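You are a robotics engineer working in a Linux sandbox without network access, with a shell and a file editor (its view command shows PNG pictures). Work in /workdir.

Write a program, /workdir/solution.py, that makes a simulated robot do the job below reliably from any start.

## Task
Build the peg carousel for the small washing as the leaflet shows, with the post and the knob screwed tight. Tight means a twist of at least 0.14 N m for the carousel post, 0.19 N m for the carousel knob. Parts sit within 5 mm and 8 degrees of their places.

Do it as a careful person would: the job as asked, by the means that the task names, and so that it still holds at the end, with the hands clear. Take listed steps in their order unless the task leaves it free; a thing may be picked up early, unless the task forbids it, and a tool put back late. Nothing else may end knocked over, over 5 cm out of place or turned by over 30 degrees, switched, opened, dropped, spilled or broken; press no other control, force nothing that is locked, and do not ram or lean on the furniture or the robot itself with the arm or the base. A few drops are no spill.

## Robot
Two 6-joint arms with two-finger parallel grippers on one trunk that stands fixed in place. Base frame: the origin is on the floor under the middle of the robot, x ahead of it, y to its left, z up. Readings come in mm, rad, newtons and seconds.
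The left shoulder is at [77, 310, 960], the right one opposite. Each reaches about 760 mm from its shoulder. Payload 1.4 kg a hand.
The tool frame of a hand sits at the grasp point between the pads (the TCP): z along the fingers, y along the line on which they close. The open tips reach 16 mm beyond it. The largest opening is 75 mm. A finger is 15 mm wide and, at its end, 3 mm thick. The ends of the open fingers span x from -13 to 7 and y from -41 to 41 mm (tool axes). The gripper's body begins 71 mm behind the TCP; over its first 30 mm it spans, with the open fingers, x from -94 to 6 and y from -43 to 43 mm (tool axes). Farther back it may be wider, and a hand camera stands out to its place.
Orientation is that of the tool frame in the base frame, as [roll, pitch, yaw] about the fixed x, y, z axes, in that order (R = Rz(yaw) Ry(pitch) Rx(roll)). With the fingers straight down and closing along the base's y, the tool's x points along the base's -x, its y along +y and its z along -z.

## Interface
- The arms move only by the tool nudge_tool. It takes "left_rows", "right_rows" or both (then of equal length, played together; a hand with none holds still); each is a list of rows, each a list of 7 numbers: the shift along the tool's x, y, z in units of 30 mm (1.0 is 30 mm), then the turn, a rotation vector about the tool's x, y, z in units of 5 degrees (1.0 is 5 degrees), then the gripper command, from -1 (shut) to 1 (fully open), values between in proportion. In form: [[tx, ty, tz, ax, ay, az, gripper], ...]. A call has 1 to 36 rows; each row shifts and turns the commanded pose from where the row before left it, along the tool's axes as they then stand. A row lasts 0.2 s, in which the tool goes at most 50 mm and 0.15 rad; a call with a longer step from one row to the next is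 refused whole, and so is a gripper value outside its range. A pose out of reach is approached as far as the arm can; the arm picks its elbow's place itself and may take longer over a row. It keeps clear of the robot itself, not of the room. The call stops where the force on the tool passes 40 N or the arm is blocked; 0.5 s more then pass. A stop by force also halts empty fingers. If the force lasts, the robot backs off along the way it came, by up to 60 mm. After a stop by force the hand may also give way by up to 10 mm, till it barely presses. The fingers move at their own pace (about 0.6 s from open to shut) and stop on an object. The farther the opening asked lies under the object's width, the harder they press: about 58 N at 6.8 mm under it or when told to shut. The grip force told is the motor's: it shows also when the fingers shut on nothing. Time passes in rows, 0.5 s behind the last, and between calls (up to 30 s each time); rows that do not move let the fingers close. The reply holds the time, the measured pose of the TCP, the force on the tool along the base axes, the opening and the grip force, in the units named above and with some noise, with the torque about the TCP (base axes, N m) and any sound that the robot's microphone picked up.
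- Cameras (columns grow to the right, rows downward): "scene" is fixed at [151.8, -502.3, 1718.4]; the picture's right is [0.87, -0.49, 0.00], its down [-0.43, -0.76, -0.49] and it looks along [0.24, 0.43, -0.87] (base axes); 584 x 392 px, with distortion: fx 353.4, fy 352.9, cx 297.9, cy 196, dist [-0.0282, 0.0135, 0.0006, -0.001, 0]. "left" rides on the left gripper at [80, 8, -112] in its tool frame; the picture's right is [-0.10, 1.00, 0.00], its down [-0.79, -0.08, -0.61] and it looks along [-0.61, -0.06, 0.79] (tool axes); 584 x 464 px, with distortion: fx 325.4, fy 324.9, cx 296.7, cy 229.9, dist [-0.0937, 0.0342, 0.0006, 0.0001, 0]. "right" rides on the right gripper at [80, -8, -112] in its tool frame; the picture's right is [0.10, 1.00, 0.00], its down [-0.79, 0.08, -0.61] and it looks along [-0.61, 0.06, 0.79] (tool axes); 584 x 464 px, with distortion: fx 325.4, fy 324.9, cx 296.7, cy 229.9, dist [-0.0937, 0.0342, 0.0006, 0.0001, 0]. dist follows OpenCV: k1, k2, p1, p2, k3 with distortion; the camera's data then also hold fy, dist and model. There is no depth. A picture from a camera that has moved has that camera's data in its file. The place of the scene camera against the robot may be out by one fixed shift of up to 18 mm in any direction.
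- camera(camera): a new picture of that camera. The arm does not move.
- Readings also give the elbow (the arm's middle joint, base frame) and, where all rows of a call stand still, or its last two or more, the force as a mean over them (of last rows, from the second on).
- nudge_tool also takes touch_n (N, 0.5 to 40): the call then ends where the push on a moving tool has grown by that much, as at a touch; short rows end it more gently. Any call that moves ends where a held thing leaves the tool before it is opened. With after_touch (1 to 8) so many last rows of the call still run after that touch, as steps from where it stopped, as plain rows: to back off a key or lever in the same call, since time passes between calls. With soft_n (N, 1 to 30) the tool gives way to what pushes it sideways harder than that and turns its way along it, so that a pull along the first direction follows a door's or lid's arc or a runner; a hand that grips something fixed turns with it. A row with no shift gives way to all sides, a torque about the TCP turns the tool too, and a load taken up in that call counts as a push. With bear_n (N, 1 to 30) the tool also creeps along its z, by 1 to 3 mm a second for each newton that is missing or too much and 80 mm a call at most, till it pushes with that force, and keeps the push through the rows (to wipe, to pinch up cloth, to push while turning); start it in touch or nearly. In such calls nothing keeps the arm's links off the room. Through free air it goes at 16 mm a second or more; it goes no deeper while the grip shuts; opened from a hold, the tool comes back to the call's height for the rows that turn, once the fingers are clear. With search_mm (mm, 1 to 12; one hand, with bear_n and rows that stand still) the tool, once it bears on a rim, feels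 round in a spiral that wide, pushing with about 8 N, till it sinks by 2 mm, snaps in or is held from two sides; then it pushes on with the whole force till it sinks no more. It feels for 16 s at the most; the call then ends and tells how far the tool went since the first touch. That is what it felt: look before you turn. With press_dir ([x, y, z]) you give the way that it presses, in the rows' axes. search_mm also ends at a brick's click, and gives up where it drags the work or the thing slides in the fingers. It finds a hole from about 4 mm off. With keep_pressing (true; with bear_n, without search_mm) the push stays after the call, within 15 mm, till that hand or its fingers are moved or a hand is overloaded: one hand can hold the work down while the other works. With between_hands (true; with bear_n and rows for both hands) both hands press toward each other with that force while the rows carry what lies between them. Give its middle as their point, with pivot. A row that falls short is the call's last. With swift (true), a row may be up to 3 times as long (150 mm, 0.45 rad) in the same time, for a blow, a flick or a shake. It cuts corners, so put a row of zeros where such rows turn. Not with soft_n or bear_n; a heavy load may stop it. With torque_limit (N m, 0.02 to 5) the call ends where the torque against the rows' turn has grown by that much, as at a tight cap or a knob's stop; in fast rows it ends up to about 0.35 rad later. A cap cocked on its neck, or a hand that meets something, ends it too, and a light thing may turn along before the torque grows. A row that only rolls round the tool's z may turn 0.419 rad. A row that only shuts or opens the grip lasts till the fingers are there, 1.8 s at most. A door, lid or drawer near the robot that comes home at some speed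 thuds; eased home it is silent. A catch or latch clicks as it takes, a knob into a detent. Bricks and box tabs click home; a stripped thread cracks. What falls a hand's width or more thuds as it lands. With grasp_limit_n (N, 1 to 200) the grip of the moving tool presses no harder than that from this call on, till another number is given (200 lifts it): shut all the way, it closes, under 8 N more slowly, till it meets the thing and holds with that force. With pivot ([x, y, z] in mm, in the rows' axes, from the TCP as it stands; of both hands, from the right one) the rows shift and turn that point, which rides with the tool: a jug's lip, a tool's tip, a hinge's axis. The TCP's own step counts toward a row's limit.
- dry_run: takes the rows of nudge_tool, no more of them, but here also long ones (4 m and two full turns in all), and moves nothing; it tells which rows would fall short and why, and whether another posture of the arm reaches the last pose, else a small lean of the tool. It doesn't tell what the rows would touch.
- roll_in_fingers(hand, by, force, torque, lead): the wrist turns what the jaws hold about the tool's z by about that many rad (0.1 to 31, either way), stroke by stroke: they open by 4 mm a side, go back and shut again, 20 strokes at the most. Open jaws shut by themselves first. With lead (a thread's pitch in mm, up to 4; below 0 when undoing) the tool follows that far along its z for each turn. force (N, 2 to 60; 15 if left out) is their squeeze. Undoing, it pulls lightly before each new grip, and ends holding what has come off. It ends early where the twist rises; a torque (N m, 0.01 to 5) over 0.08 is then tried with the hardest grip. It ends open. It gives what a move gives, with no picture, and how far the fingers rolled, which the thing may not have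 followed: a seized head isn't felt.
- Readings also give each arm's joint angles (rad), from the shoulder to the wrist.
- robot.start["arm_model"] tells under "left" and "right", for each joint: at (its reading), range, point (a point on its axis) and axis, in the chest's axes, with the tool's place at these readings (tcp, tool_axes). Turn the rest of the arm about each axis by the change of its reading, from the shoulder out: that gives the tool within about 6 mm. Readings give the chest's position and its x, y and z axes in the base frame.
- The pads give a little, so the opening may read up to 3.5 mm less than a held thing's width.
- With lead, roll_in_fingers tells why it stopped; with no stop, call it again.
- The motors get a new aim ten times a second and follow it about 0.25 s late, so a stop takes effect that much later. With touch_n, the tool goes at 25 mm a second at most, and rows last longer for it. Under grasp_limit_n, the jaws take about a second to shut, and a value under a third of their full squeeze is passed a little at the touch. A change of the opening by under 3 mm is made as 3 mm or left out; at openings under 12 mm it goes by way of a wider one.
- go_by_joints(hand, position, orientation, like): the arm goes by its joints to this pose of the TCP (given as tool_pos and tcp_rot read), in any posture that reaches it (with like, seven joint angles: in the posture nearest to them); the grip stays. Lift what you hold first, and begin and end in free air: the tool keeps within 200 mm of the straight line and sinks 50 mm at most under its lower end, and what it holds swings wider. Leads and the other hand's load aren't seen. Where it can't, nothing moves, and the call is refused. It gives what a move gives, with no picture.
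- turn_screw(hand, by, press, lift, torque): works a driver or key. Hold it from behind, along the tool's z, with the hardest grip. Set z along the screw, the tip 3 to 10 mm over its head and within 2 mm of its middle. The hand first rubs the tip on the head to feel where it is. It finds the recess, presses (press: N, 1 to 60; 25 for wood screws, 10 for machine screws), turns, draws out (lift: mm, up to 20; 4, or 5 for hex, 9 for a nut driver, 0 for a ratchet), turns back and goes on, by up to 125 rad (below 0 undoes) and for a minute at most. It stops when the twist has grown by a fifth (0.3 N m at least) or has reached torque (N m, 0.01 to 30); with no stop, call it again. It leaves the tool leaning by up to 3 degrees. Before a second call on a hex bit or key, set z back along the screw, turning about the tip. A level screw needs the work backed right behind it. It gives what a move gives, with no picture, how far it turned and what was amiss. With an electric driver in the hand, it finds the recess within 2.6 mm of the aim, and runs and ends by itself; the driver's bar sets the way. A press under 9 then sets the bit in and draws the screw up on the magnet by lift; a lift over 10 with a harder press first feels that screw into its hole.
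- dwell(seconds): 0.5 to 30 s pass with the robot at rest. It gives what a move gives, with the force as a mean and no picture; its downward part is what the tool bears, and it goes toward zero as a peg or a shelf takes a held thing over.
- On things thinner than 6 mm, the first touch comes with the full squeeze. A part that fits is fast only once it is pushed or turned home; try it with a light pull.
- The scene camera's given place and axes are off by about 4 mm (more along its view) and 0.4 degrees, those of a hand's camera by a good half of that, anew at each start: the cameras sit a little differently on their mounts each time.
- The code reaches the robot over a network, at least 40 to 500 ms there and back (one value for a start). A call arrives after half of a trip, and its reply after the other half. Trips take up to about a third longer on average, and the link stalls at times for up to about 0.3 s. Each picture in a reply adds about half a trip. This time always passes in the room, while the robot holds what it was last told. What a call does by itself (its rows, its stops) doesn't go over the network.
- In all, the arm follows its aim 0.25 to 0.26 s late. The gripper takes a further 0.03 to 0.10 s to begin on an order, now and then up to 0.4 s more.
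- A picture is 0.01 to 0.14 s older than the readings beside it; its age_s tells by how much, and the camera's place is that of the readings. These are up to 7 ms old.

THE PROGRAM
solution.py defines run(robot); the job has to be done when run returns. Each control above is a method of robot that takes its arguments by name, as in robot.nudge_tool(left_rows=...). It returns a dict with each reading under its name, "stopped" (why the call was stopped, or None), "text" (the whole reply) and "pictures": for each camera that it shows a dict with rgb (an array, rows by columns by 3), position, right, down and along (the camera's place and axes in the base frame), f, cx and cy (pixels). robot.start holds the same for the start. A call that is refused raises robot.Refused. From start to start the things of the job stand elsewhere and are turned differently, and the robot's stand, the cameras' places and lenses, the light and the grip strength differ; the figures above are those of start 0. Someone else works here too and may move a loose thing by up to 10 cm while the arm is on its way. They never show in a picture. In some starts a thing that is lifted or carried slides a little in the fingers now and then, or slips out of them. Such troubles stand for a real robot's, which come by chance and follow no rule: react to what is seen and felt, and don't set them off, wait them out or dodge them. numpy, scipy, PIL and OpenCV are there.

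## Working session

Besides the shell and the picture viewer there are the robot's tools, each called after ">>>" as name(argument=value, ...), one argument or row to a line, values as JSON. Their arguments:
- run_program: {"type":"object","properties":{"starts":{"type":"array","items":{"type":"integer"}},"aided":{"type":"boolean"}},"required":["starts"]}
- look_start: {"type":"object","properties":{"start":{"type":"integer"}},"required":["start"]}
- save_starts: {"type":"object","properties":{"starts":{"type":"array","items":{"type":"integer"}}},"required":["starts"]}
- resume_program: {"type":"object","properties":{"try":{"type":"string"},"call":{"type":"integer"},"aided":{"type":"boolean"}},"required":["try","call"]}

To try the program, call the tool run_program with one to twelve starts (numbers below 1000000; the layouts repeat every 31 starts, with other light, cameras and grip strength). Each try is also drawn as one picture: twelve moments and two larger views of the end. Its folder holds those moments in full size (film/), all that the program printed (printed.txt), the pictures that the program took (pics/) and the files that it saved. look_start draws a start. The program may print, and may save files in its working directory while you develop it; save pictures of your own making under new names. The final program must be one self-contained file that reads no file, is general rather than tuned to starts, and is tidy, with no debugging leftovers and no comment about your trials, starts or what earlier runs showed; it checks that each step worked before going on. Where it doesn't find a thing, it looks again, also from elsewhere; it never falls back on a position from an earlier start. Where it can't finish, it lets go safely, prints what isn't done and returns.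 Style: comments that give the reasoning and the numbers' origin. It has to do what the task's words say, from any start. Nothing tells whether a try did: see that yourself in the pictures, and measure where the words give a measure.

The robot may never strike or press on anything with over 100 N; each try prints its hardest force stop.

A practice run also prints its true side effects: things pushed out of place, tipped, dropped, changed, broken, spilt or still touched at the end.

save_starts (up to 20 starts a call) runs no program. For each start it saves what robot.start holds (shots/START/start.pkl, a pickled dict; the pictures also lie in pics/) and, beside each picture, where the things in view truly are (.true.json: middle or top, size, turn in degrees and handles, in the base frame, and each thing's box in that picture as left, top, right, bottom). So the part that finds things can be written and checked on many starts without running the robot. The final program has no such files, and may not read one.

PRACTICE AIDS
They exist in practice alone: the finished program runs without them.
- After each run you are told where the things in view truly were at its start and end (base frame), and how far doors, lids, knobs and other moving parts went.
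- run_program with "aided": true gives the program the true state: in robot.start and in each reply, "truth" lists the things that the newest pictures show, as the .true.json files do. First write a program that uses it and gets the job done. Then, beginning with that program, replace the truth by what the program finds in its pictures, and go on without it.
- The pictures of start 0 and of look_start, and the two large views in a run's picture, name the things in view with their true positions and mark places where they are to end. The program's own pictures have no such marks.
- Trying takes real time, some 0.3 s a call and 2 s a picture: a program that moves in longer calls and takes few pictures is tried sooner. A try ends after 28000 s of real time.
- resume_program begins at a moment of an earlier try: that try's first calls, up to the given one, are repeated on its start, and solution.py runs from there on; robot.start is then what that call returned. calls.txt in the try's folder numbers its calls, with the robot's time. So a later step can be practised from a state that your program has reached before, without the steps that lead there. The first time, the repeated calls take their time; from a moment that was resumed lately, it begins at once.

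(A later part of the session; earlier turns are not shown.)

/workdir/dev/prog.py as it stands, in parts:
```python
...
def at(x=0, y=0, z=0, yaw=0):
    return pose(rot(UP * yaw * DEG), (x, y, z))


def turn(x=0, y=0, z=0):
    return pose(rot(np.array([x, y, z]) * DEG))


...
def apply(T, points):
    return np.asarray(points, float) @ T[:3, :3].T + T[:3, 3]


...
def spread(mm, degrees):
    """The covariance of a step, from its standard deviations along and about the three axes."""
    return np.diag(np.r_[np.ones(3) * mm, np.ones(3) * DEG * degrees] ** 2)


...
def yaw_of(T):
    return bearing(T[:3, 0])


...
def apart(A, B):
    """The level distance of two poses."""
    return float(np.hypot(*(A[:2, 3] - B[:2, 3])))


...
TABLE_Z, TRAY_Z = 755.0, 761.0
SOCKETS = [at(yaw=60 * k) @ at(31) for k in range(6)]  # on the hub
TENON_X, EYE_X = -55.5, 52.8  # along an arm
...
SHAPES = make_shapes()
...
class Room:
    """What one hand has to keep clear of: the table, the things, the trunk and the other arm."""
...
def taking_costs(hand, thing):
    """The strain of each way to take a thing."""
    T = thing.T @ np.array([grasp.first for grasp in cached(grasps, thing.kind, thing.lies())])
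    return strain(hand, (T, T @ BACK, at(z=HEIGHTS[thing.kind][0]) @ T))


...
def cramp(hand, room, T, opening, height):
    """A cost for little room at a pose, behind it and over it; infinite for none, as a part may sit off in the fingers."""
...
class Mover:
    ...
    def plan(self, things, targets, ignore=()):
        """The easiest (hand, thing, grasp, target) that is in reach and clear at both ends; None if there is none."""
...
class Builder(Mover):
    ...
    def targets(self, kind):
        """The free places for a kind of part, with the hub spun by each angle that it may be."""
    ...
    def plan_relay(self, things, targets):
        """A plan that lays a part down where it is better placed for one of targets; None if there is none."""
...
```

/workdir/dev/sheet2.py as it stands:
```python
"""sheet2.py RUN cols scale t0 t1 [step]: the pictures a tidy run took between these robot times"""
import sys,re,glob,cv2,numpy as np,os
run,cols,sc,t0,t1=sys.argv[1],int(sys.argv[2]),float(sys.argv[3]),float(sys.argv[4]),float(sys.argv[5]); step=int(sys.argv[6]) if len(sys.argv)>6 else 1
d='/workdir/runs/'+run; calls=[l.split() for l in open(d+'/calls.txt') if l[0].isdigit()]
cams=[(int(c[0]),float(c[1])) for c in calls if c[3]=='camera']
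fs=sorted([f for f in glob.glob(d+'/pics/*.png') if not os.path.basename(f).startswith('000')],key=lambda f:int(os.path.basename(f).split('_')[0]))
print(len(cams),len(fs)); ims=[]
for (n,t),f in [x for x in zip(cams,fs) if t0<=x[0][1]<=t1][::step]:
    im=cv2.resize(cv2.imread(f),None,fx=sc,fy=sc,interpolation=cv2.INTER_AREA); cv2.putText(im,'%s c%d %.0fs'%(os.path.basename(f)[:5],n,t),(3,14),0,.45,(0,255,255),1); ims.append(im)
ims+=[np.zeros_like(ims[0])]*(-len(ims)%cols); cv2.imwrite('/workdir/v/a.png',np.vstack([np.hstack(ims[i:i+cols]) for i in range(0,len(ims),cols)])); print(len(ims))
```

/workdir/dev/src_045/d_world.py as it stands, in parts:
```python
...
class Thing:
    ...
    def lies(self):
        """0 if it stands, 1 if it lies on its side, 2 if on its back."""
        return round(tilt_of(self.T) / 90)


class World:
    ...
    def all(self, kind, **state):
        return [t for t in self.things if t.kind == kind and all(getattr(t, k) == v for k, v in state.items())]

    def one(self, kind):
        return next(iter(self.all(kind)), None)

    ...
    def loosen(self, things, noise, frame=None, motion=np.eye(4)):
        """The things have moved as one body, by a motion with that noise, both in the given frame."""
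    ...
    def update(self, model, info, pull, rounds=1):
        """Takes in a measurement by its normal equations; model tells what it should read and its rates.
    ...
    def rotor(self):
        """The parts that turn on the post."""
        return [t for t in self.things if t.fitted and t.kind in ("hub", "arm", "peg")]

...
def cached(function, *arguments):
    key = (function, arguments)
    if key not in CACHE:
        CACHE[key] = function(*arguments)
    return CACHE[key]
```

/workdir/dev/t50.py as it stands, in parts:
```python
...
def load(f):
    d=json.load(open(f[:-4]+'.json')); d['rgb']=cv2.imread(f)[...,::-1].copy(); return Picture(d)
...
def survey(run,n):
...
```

View /workdir/v/b.png

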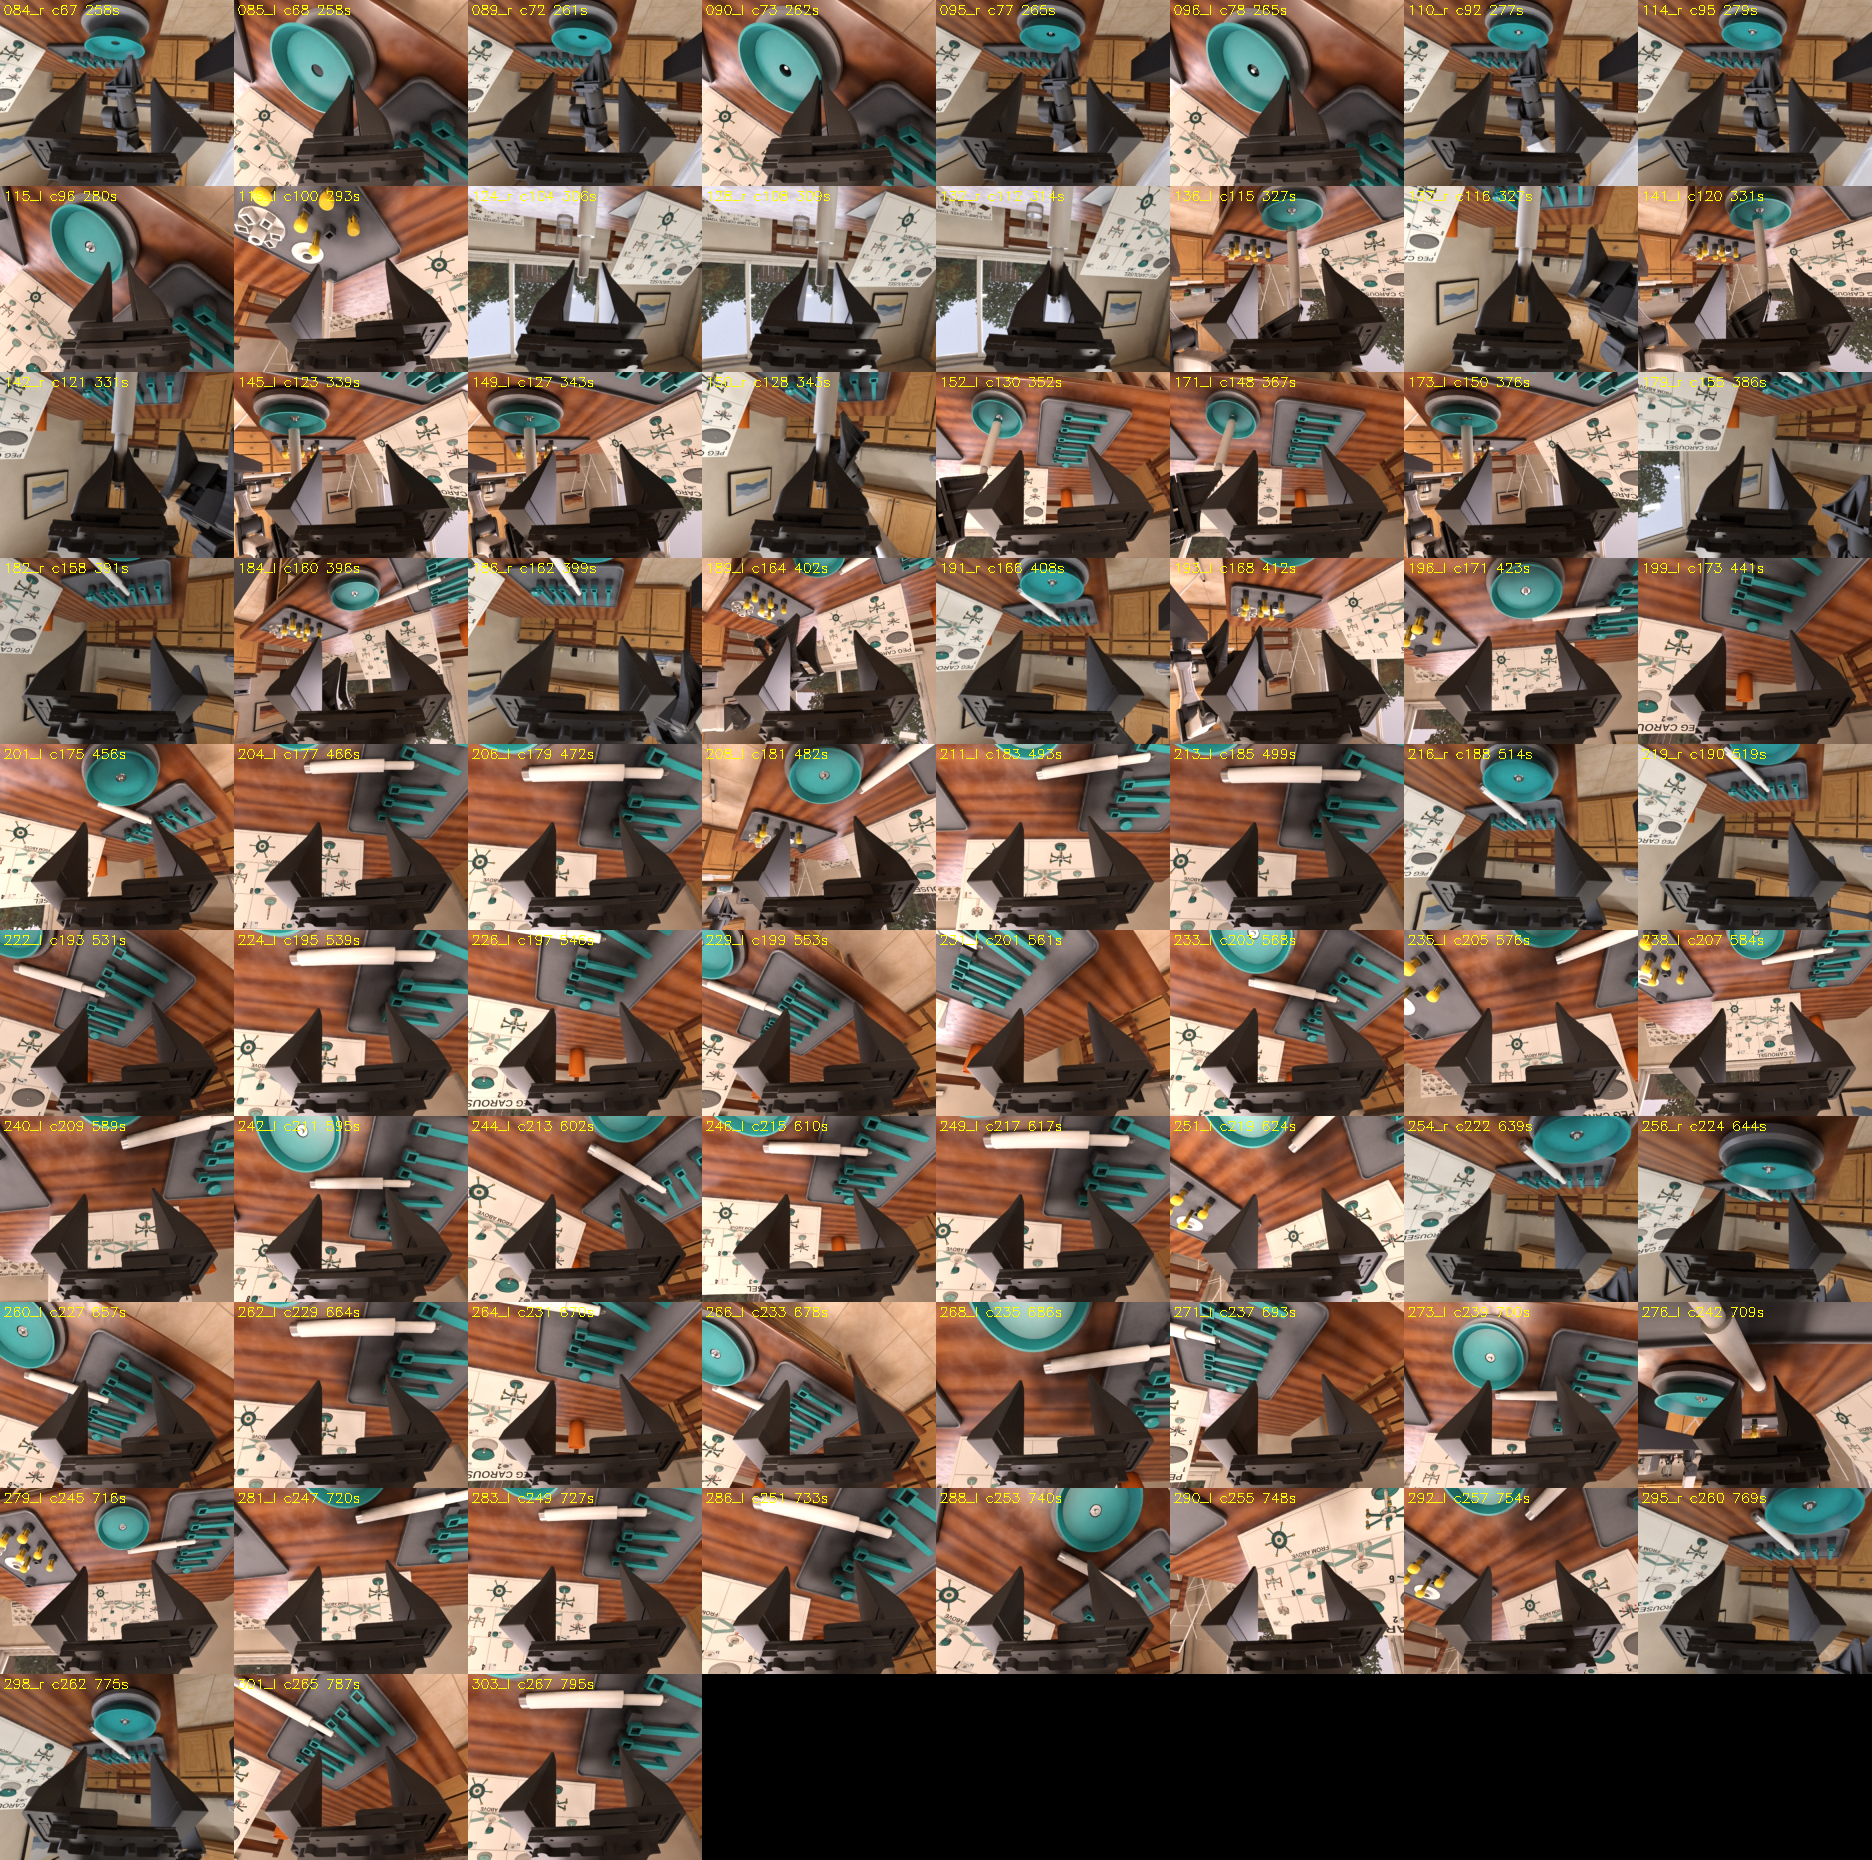

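View /workdir/v/c.png

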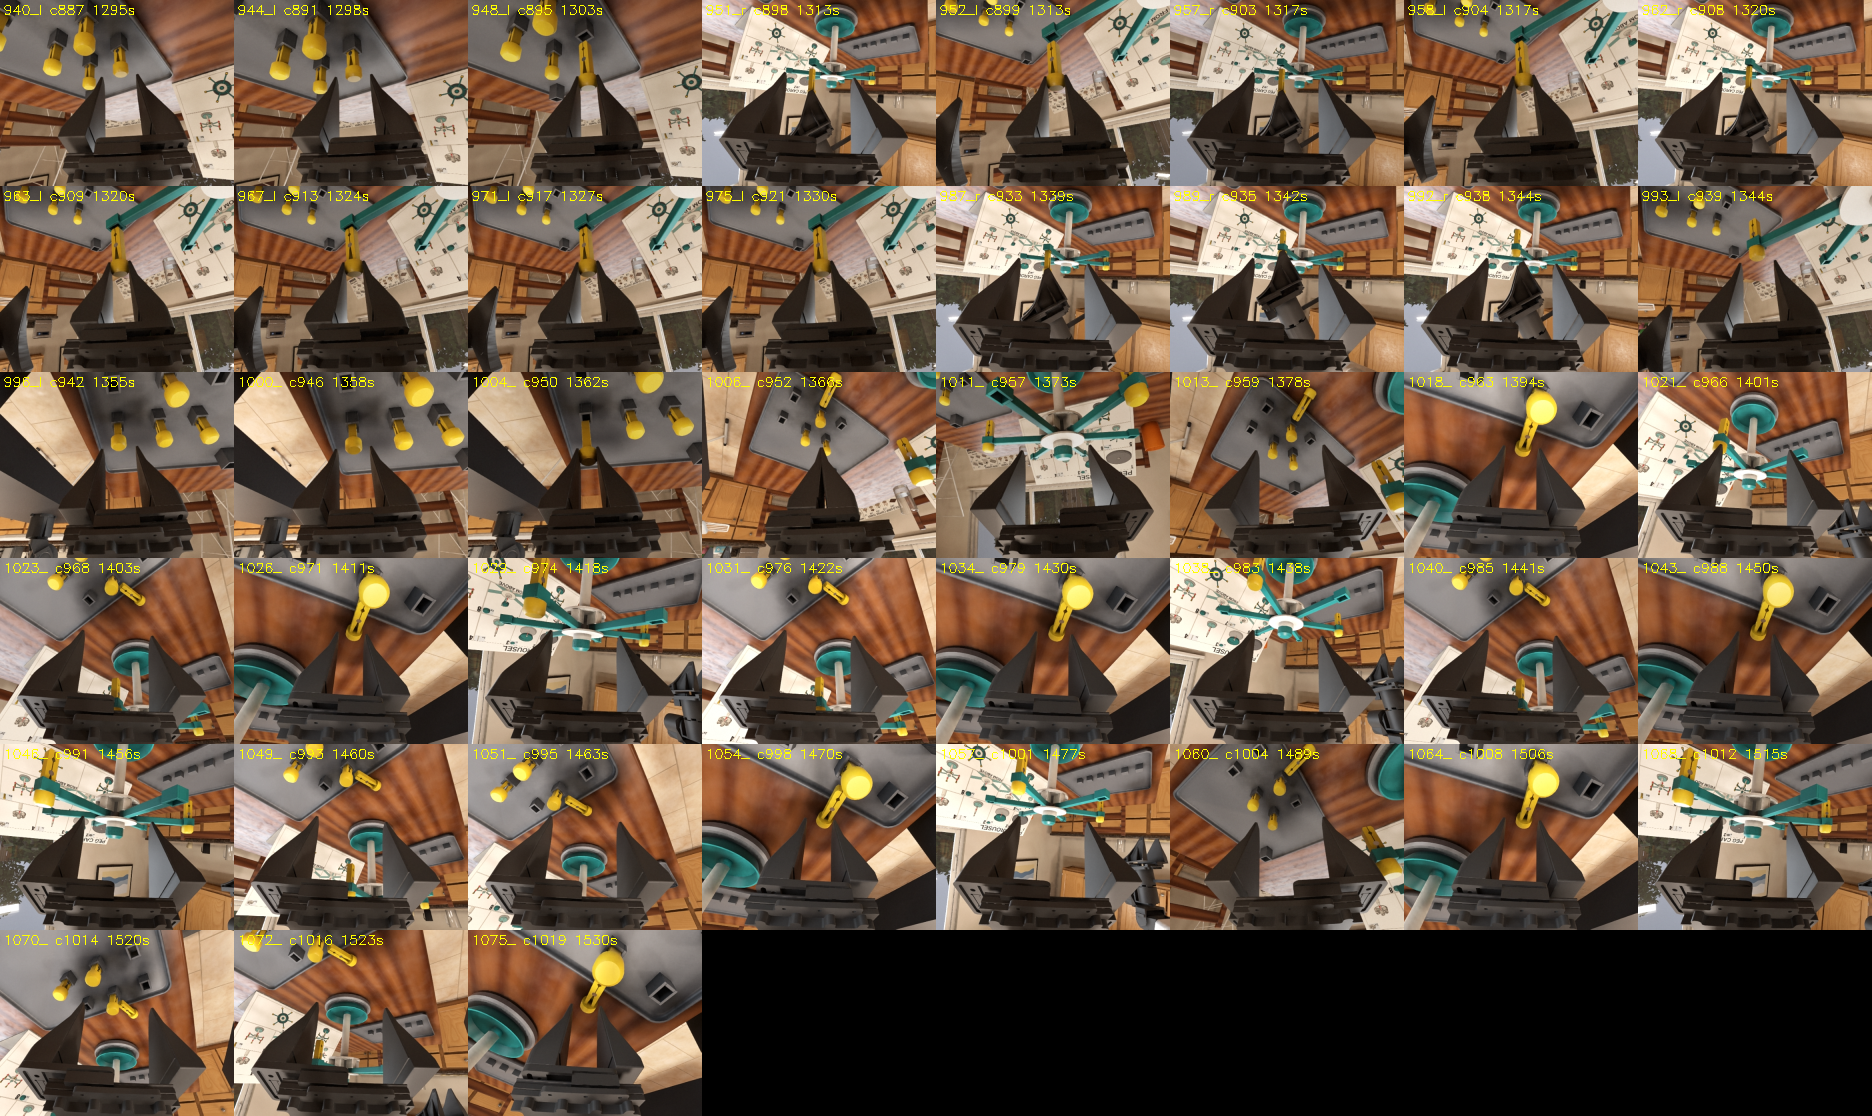

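View /workdir/v/a.png

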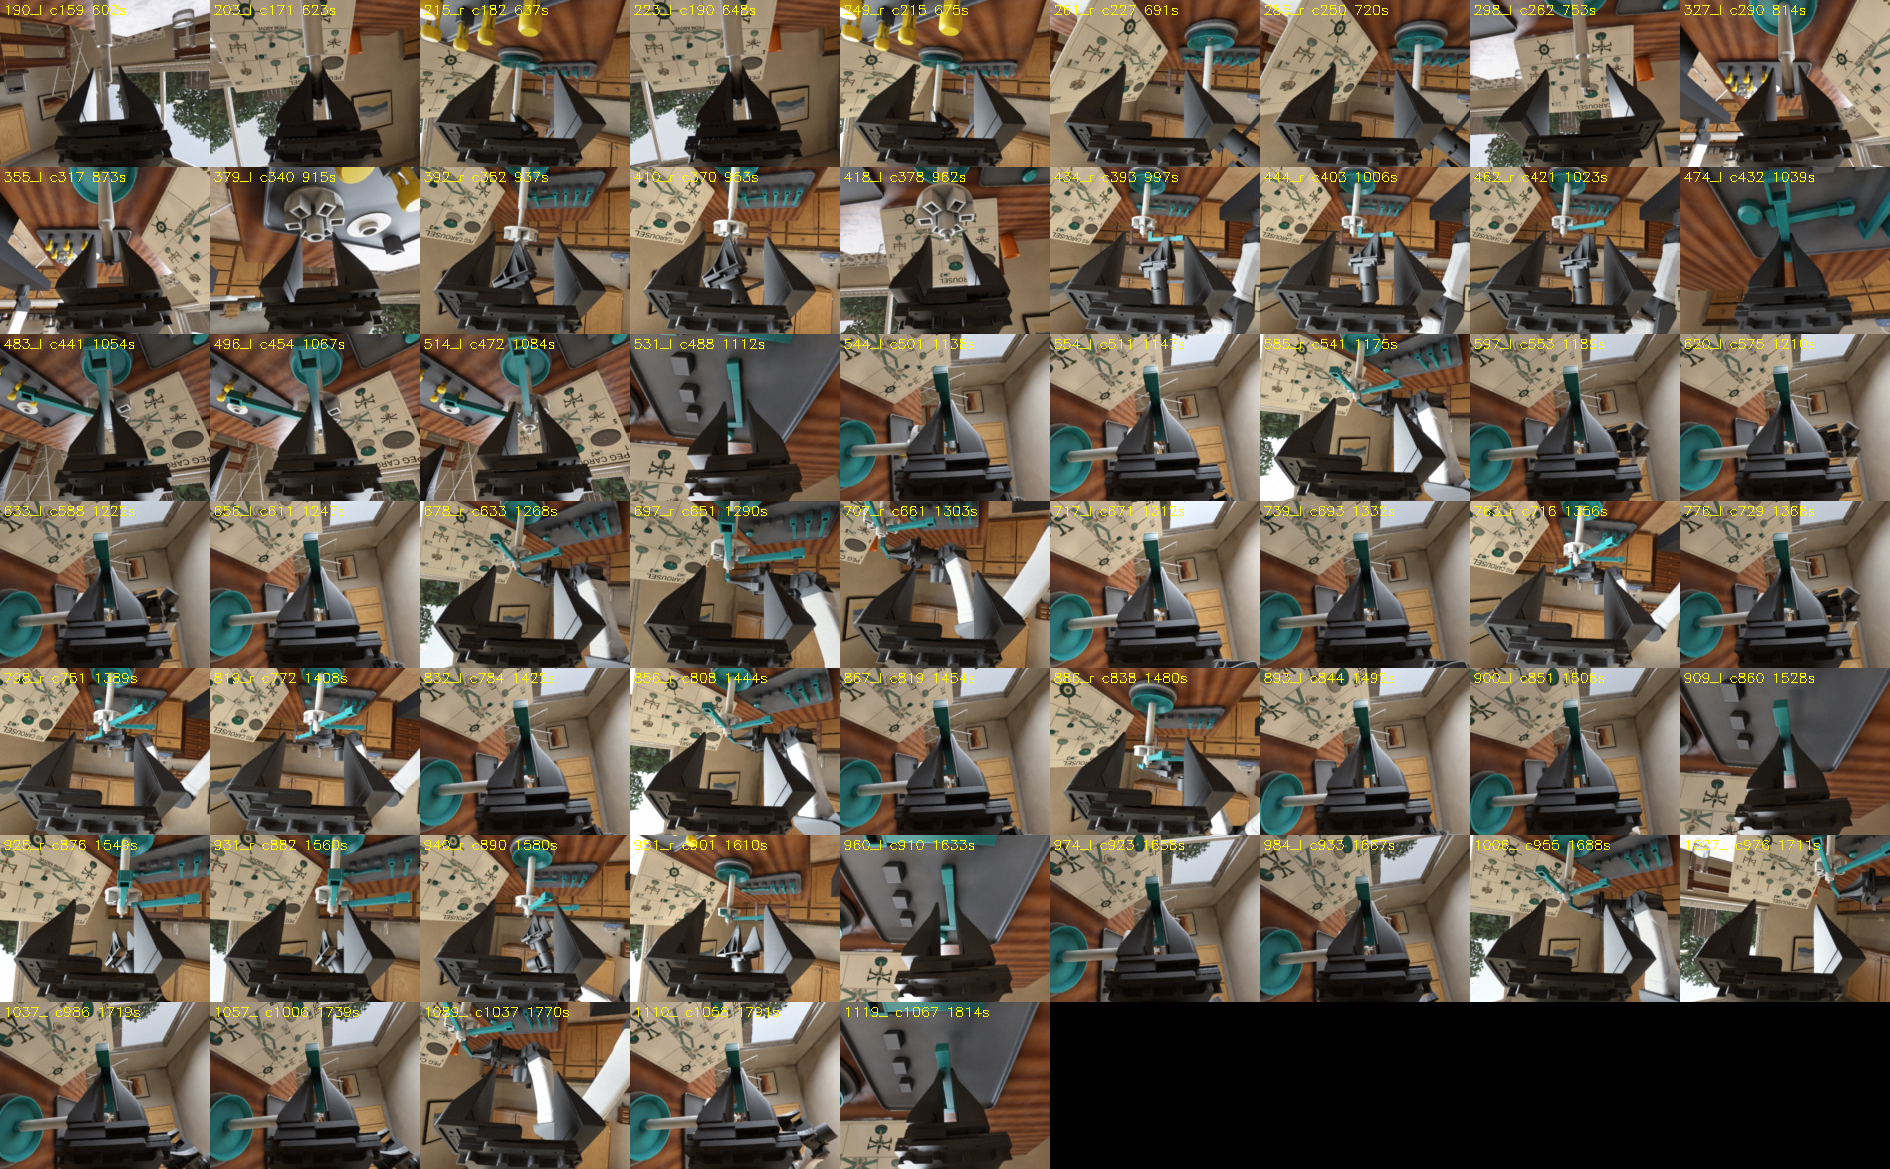

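```bash
cd /workdir/dev; export OMP_NUM_THREADS=1; sed -n 146,156p ../runs/045_start539/calls.txt; sed -n '/def freedoms/,/slid = /p' src/d_world.py; sed -n '/    def see(/,/    def carousel/p' src/d_world.py | head -60
cat > t56.py <<'E'
from dl import *
import collections
def state(dx=0,dy=0,dyaw=0):
    M,n=pickle.load(open('/workdir/runs/042_start456/ck_08.pkl','rb')); W=M.world
    for t in W.things: t.shape=SHAPES[t.kind]
    d=W.one('dish').T[:3,3]; th=W.all('arm',fitted=False)[0]; r=at(yaw=-52+dyaw)@at(z=34)@turn(x=180)
    tray=W.one('arm tray'); shift=np.array([d[0]-329,d[1]-237]); c=np.array([288+dx,520+dy])+shift
    G=at(*(shift+[0,21]-(d[:2]-[339,226]))); tray.T=G@tray.T; W.one('knob').T=G@W.one('knob').T
    hub=W.one('hub'); free=[T for T in SOCKETS if min(apart(hub.T@T@at(-TENON_X),a.T) for a in W.all('arm',fitted=True))>20][0]
    W.loosen(W.rotor(),spread(0,0),at(*hub.T[:3,3]),at(yaw=17-yaw_of(hub.T@free)))
    th.T=at(*c,TRAY_Z)@at(*-apply(r,th.shape.middle)[:2])@r
    return M,W,th
if __name__=='__main__':
    M,W,th=state(); print(W.one('dish').T[:3,3],W.one('arm tray').T[:3,3],th.T[:3,3],th.lies())
    for h in M.hands.values():
        c=taking_costs(h,th); G=cached(grasps,'arm',2); room=Room(h,[th],(),0)
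        ok=[(k,G[k].width,G[k].cost,round(c[k]),cramp(h,room,th.T@G[k].first,G[k].opening,35)) for k in np.flatnonzero(c<np.inf)]
        print(h.side,len(ok),[o for o in ok if o[1]>14],sum(o[4]<np.inf for o in ok))
    N=collections.Counter(); prog.note=lambda *a:N.update([str(a[:2])[:30]]); t0=time.time(); tg=M.targets('arm'); p=M.plan([th],tg) or M.plan_relay([th],tg); print(p,N,time.time()-t0)
E
timeout 100 python3 t56.py
python3 - <<'E'
import cv2,glob,numpy as np
g=lambda r,k:cv2.imread(glob.glob('/workdir/runs/%s/pics/%03d_*.png'%(r,k))[0])[:300]
ims=[g('045_start591',k) for k in (585,697,763,819,925,597)]+[g('045_start539',k) for k in (152,171,173)]
cv2.imwrite('/workdir/v/a.png',np.vstack([np.hstack(ims[i:i+3]) for i in range(0,9,3)]))
E
```

```text
146 365.9 s go_by_joints
147 367.0 s dwell
148 367.1 s camera
149 375.7 s nudge_tool
150 375.8 s camera
151 381.1 s nudge_tool
152 383.3 s nudge_tool
153 384.4 s nudge_tool
154 385.6 s nudge_tool
155 385.7 s camera
156 389.9 s nudge_tool
    def freedoms(self, thing):
        """The ways in which a thing may have moved unseen, the likeliest first."""
        if thing.holder:  # it slides, or it swings between the pads
            return [Freedom([thing], spread(5, 4))] + [Freedom([thing], spread([3, 0.5, 3], [1, 4, 1]), motion=turn(y=s * angle))
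                                                       for angle in range(12, 61, 12) for s in (-1, 1)]
        if thing not in self.carousel():
            noises = [spread([7, 7, 0], [0, 0, 7])] + [spread(4, 2)] * (thing.kind in KIT)  # a tray stays flat on the table
            return [Freedom([thing], noise, at(*thing.T[:3, 3])) for noise in noises]
        slid = [Freedom(self.carousel(), spread([mm, mm, 0], 0), self.one("foot").T) for mm in (7, 18)]
    def see(self, picture, side, openings, focus=(), most=8):
        """Fits the things in focus, those held and so many of the largest that a hand camera's picture shows."""
        for thing in self.things:
            thing.sight = None
            if thing.holder:
                self.loosen([thing], spread(0.08, 0.08), np.eye(4))
        if openings[side] > 40:
            fit = self.fit(picture, side, None, [], shape=finger_edges(openings[side]))
            if fit.quality > 0.55:
                self.accept(fit)
        sizes = {}
        for thing in self.things:
            T = self.in_camera(side, thing)[0]
            points = seen_edges(picture, thing.shape, T, self.bodies(side, openings, [thing]))[0]
            if len(points) >= 12 and np.linalg.norm(T[:3, 3]) < (600 if thing.kind in UNMISTAKABLE else 470):
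                sizes[thing] = np.sum(thing.shape.spacing / apply(T, points)[:, 2]) * (thing.kind != "leaflet")
        order = sorted(filter(sizes.get, sizes), key=sizes.get, reverse=True)
        order = order[:most] + [t for t in order[most:] if t in focus or t.holder]
        # Each fit narrows the search for the next, so those that might take a neighbour for themselves come last.
        for thing in sorted(order, key=lambda t: t.kind not in UNMISTAKABLE):
            others = self.bodies(side, openings, [thing])
            if thing.kind == "post" and thing.holder == side:
                self.follow_slide(picture, thing, others)
            fit = self.fit(picture, side, thing, others)
            if fit.count >= 12 and not fit.good() and (thing in focus or thing.holder):
                fit = self.fit_wider(picture, side, thing, others) or fit
            if fit.count >= 12:
                thing.sight = fit.good(0.7 if thing.doubted else 0)
                if thing.sight:
                    self.accept(fit)
                    thing.unseen = False
                loose = not thing.holder and not thing.fitted and not (thing.kind == "foot" and self.carousel()[1:])
                if thing.shape.colour and loose and fit.share() > 0.5:
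                    thing.doubted = not thing.sight and (thing.doubted or fit.quality < 0.33 or fit.colour < 0.12)
        picture.pose = self.tool(side) @ self.mount(side)

    def follow_slide(self, picture, post, others):
        """The post's long edges match however far it has slid in the fingers; its shoulder adds 0.2 where it truly is."""
        T, rates = self.in_camera(post.holder, post)
        slides, cov = [at(z=-z) for z in range(0, 41, 5)], rates @ self.cov @ rates.T + spread([0, 0, 1.5], 0)
        merits = [Fit(picture, post.shape, T @ slide, cov, others).quality for slide in slides]
        note("slide", np.array(merits))
        if max(merits) > merits[0] + 0.09:
            self.loosen([post], spread([0.3, 0.3, 4], 0.3), post.T, slides[np.argmax(merits)])

    def carousel(self):
[333.25 215.33 775.11] [392.79 470.34 760.74] [292.25 498.33 795.  ] 2
left 84 [(np.int64(106), 14.5, 25, 17, 0), (np.int64(107), 14.5, 49, 17, 0), (np.int64(108), 14.5, 25, 4, inf), (np.int64(109), 14.5, 49, 4, inf), (np.int64(110), 14.5, 30, 5, inf), (np.int64(111), 14.5, 54, 5, inf), (np.int64(112), 14.5, 35, 6, inf), (np.int64(113), 14.5, 59, 6, inf), (np.int64(114), 14.5, 40, 8, inf), (np.int64(115), 14.5, 64, 8, inf)] 50
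right 0 [] 0
(<prog.Hand object at 0x7f42efcd38c0>, <prog.Thing object at 0x7f42ef169e50>, <prog.Grasp object at 0x7f42ef1a40c0>, <prog.Target object at 0x7f42ef1d8e50>) Counter({"('plan', inf)": 7, "('plan', np.float64(56.9790048": 1, "('plan', np.float64(45.0324748": 1, "('plan', np.float64(56.5970852": 1, "('plan', np.float64(45.6247524": 1, "('plan', np.float64(145.216667": 1, "('relay', array([427.42, -86.2": 1}) 4.051649332046509
```

View /workdir/v/a.png

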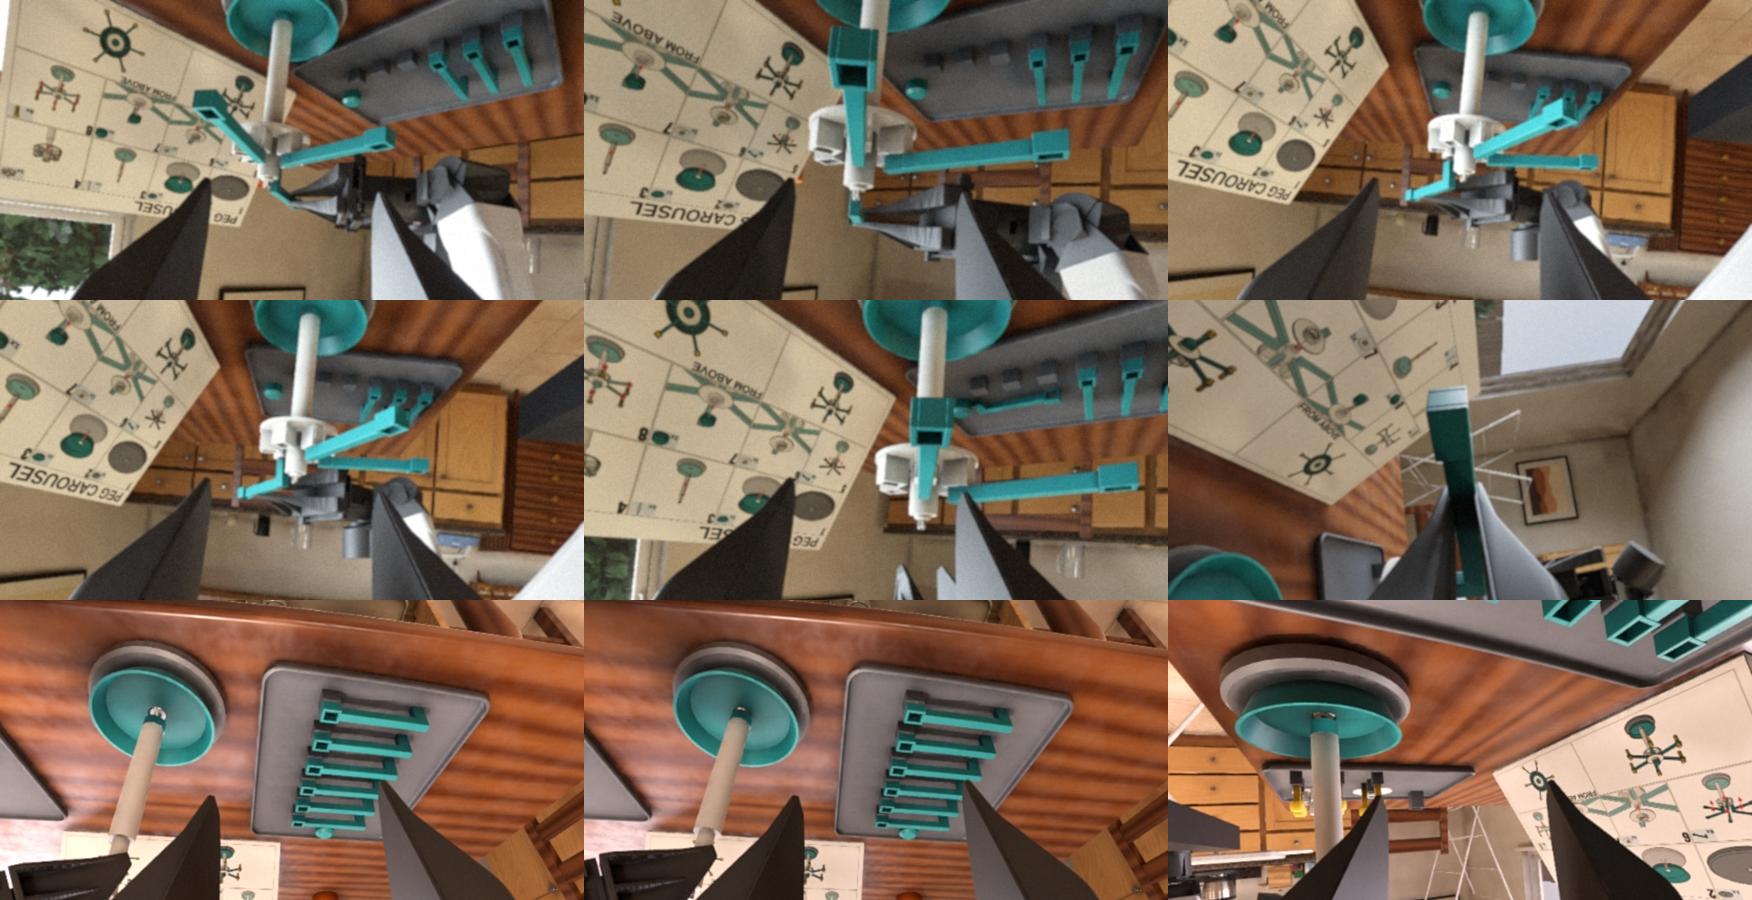

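```bash
cd /workdir/dev; export OMP_NUM_THREADS=1; sed -n 1,62p src/f_hands.py; (timeout 150 python3 -c "
from t50 import *
W=survey('045_start643',80); print([(t.kind,t.T[:2,3].round().tolist()) for t in W.things])" | tail -n 1 &  timeout 150 python3 -c "
from t50 import *
W=survey('045_start526',80); print([(t.kind,t.T[:2,3].round().tolist()) for t in W.things])" | tail -n 1; wait); python3 sheet2.py 045_start643 8 0.4 630 730 1
```

```text
# ------------------------------------------------------------------------------------- hands

def read_pose(reply, side):
    return pose(Rotation.from_euler("xyz", reply[side + "_tcp_rot"]).as_matrix(), reply[side + "_tool_pos"])


def eased(n):
    """n fractions of a way that begins and ends slowly."""
    t = np.arange(1, n + 1) / n
    return t - 0.7 * np.sin(2 * np.pi * t) / (2 * np.pi)


class Room:
    """What one hand has to keep clear of: the table, the things, the trunk and the other arm."""
    # The trunk: a beam up to this x and z, and the shoulders and the scene camera's mast as balls on it.
    BEAM = np.array([150, 895])
    TRUNK = np.array([(60, y, z, 45) for y in (-300, 300) for z in (920, 960, 1000)] + [(0, 0, z, 65) for z in range(930, 1600, 70)])

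    def __init__(self, hand, ignore=(), others=None, spin=0):
        """others are the joint angles at which the other arm is to be reckoned with; its present ones by default."""
        self.world, self.side = hand.world, hand.side
        others = [self.world.joints[hand.other.side]] if others is None else others
        # The robot's own guard stops a hand some 40 mm short of the other one.
        self.other = np.concatenate([self.TRUNK + [0, 0, 0, 10]] + [hand.other.balls(q) + [0, 0, 0, 45] for q in others])
        things = [t for t in self.world.things if t not in ignore and t.holder != self.side]
        self.bodies = [(t.shape, inv(self.world.spun(t, spin))) for t in things]

    def clearance(self, q, local):
        """The least gap (mm, up to 40) of an arm whose joints read q and whose hand is these balls."""
        T, points, axes = self.world.true_chain(self.side, q)
        links = link_balls(points, axes)
        centres, radii = np.r_[apply(T, local[:, :3]), links[:, :3]], np.r_[local[:, 3], links[:, 3]]
        gap = min(40.0, (centres[:, 2] - radii).min() - self.world.charted,
                  (np.linalg.norm(np.maximum(centres[:, ::2] - self.BEAM, 0), axis=1) - radii).min(),
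                  (cdist(centres, self.other[:, :3]) - radii[:, None] - self.other[:, 3]).min())
        for shape, back in self.bodies:
            p = apply(back, centres)
            near = np.linalg.norm(np.maximum(np.maximum(shape.low - p, p - shape.high), 0), axis=1) - radii < gap
            if near.any():
                gap = min(gap, (shape.distance(p[near]) - radii[near]).min())
        return gap


class Hand:
    """One arm. Its poses are true ones; the filter's errors turn them into what has to be commanded."""
    LAG = np.array([0.1, 0.22, 0.17, 0.6, 0.5, 0.55]) * DEG  # friction leaves a moving joint so far behind
    LEVERS = np.array([450, 450, 400, 250, 170, 100])  # mm that the hand goes for a rad of each joint

    def __init__(self, rig, side):
        self.rig, self.world, self.side = rig, rig.world, side
        self.command, self.sure = read_pose(rig.reply, side), False  # the robot's commanded pose
        self.asked = 75.0  # the opening that the fingers are told
        self.width, self.home = 0.0, None  # the width that they gripped last, and that thing's place from the peg tray
        self.idle_twists = [0.05]  # what it reads about the upright (N m) after turning a free screw
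        self.way = np.zeros(6)  # the way (-1 to 1) that each joint is told to lead
        self.bias, self.arrivals, self.run_up = np.zeros(6), 0, None  # what the arrivals at this place have taught

    @property
    def other(self):
        return self.rig.hands["left" if self.side == "right" else "right"]
[('dish', [513.0, -46.0]), ('peg', [355.0, -65.0]), ('peg', [293.0, -70.0]), ('peg', [349.0, -4.0]), ('peg', [288.0, -9.0]), ('disc', [441.0, -160.0]), ('peg tray', [419.0, -93.0]), ('post', [541.0, -169.0]), ('peg', [411.0, 1.0]), ('peg', [416.0, -60.0]), ('foot', [482.0, 226.0]), ('hub', [326.0, -170.0]), ('arm', [410.0, 485.0]), ('arm', [455.0, 485.0]), ('arm', [499.0, 485.0]), ('arm', [366.0, 484.0]), ('knob', [548.0, 491.0]), ('arm tray', [410.0, 491.0]), ('arm', [322.0, 484.0])]
[('disc', [440.0, -186.0]), ('dish', [525.0, -81.0]), ('peg', [429.0, -23.0]), ('peg', [367.0, -20.0]), ('peg', [427.0, -85.0]), ('foot', [407.0, 203.0]), ('peg', [303.0, -80.0]), ('hub', [325.0, -182.0]), ('peg tray', [426.0, -118.0]), ('post', [539.0, -207.0]), ('peg', [365.0, -82.0]), ('peg', [305.0, -18.0]), ('arm', [337.0, 486.0]), ('arm', [381.0, 487.0]), ('arm', [470.0, 489.0]), ('arm', [514.0, 490.0]), ('knob', [563.0, 497.0]), ('arm tray', [426.0, 495.0]), ('arm', [437.0, 560.0])]
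151 151
16
```

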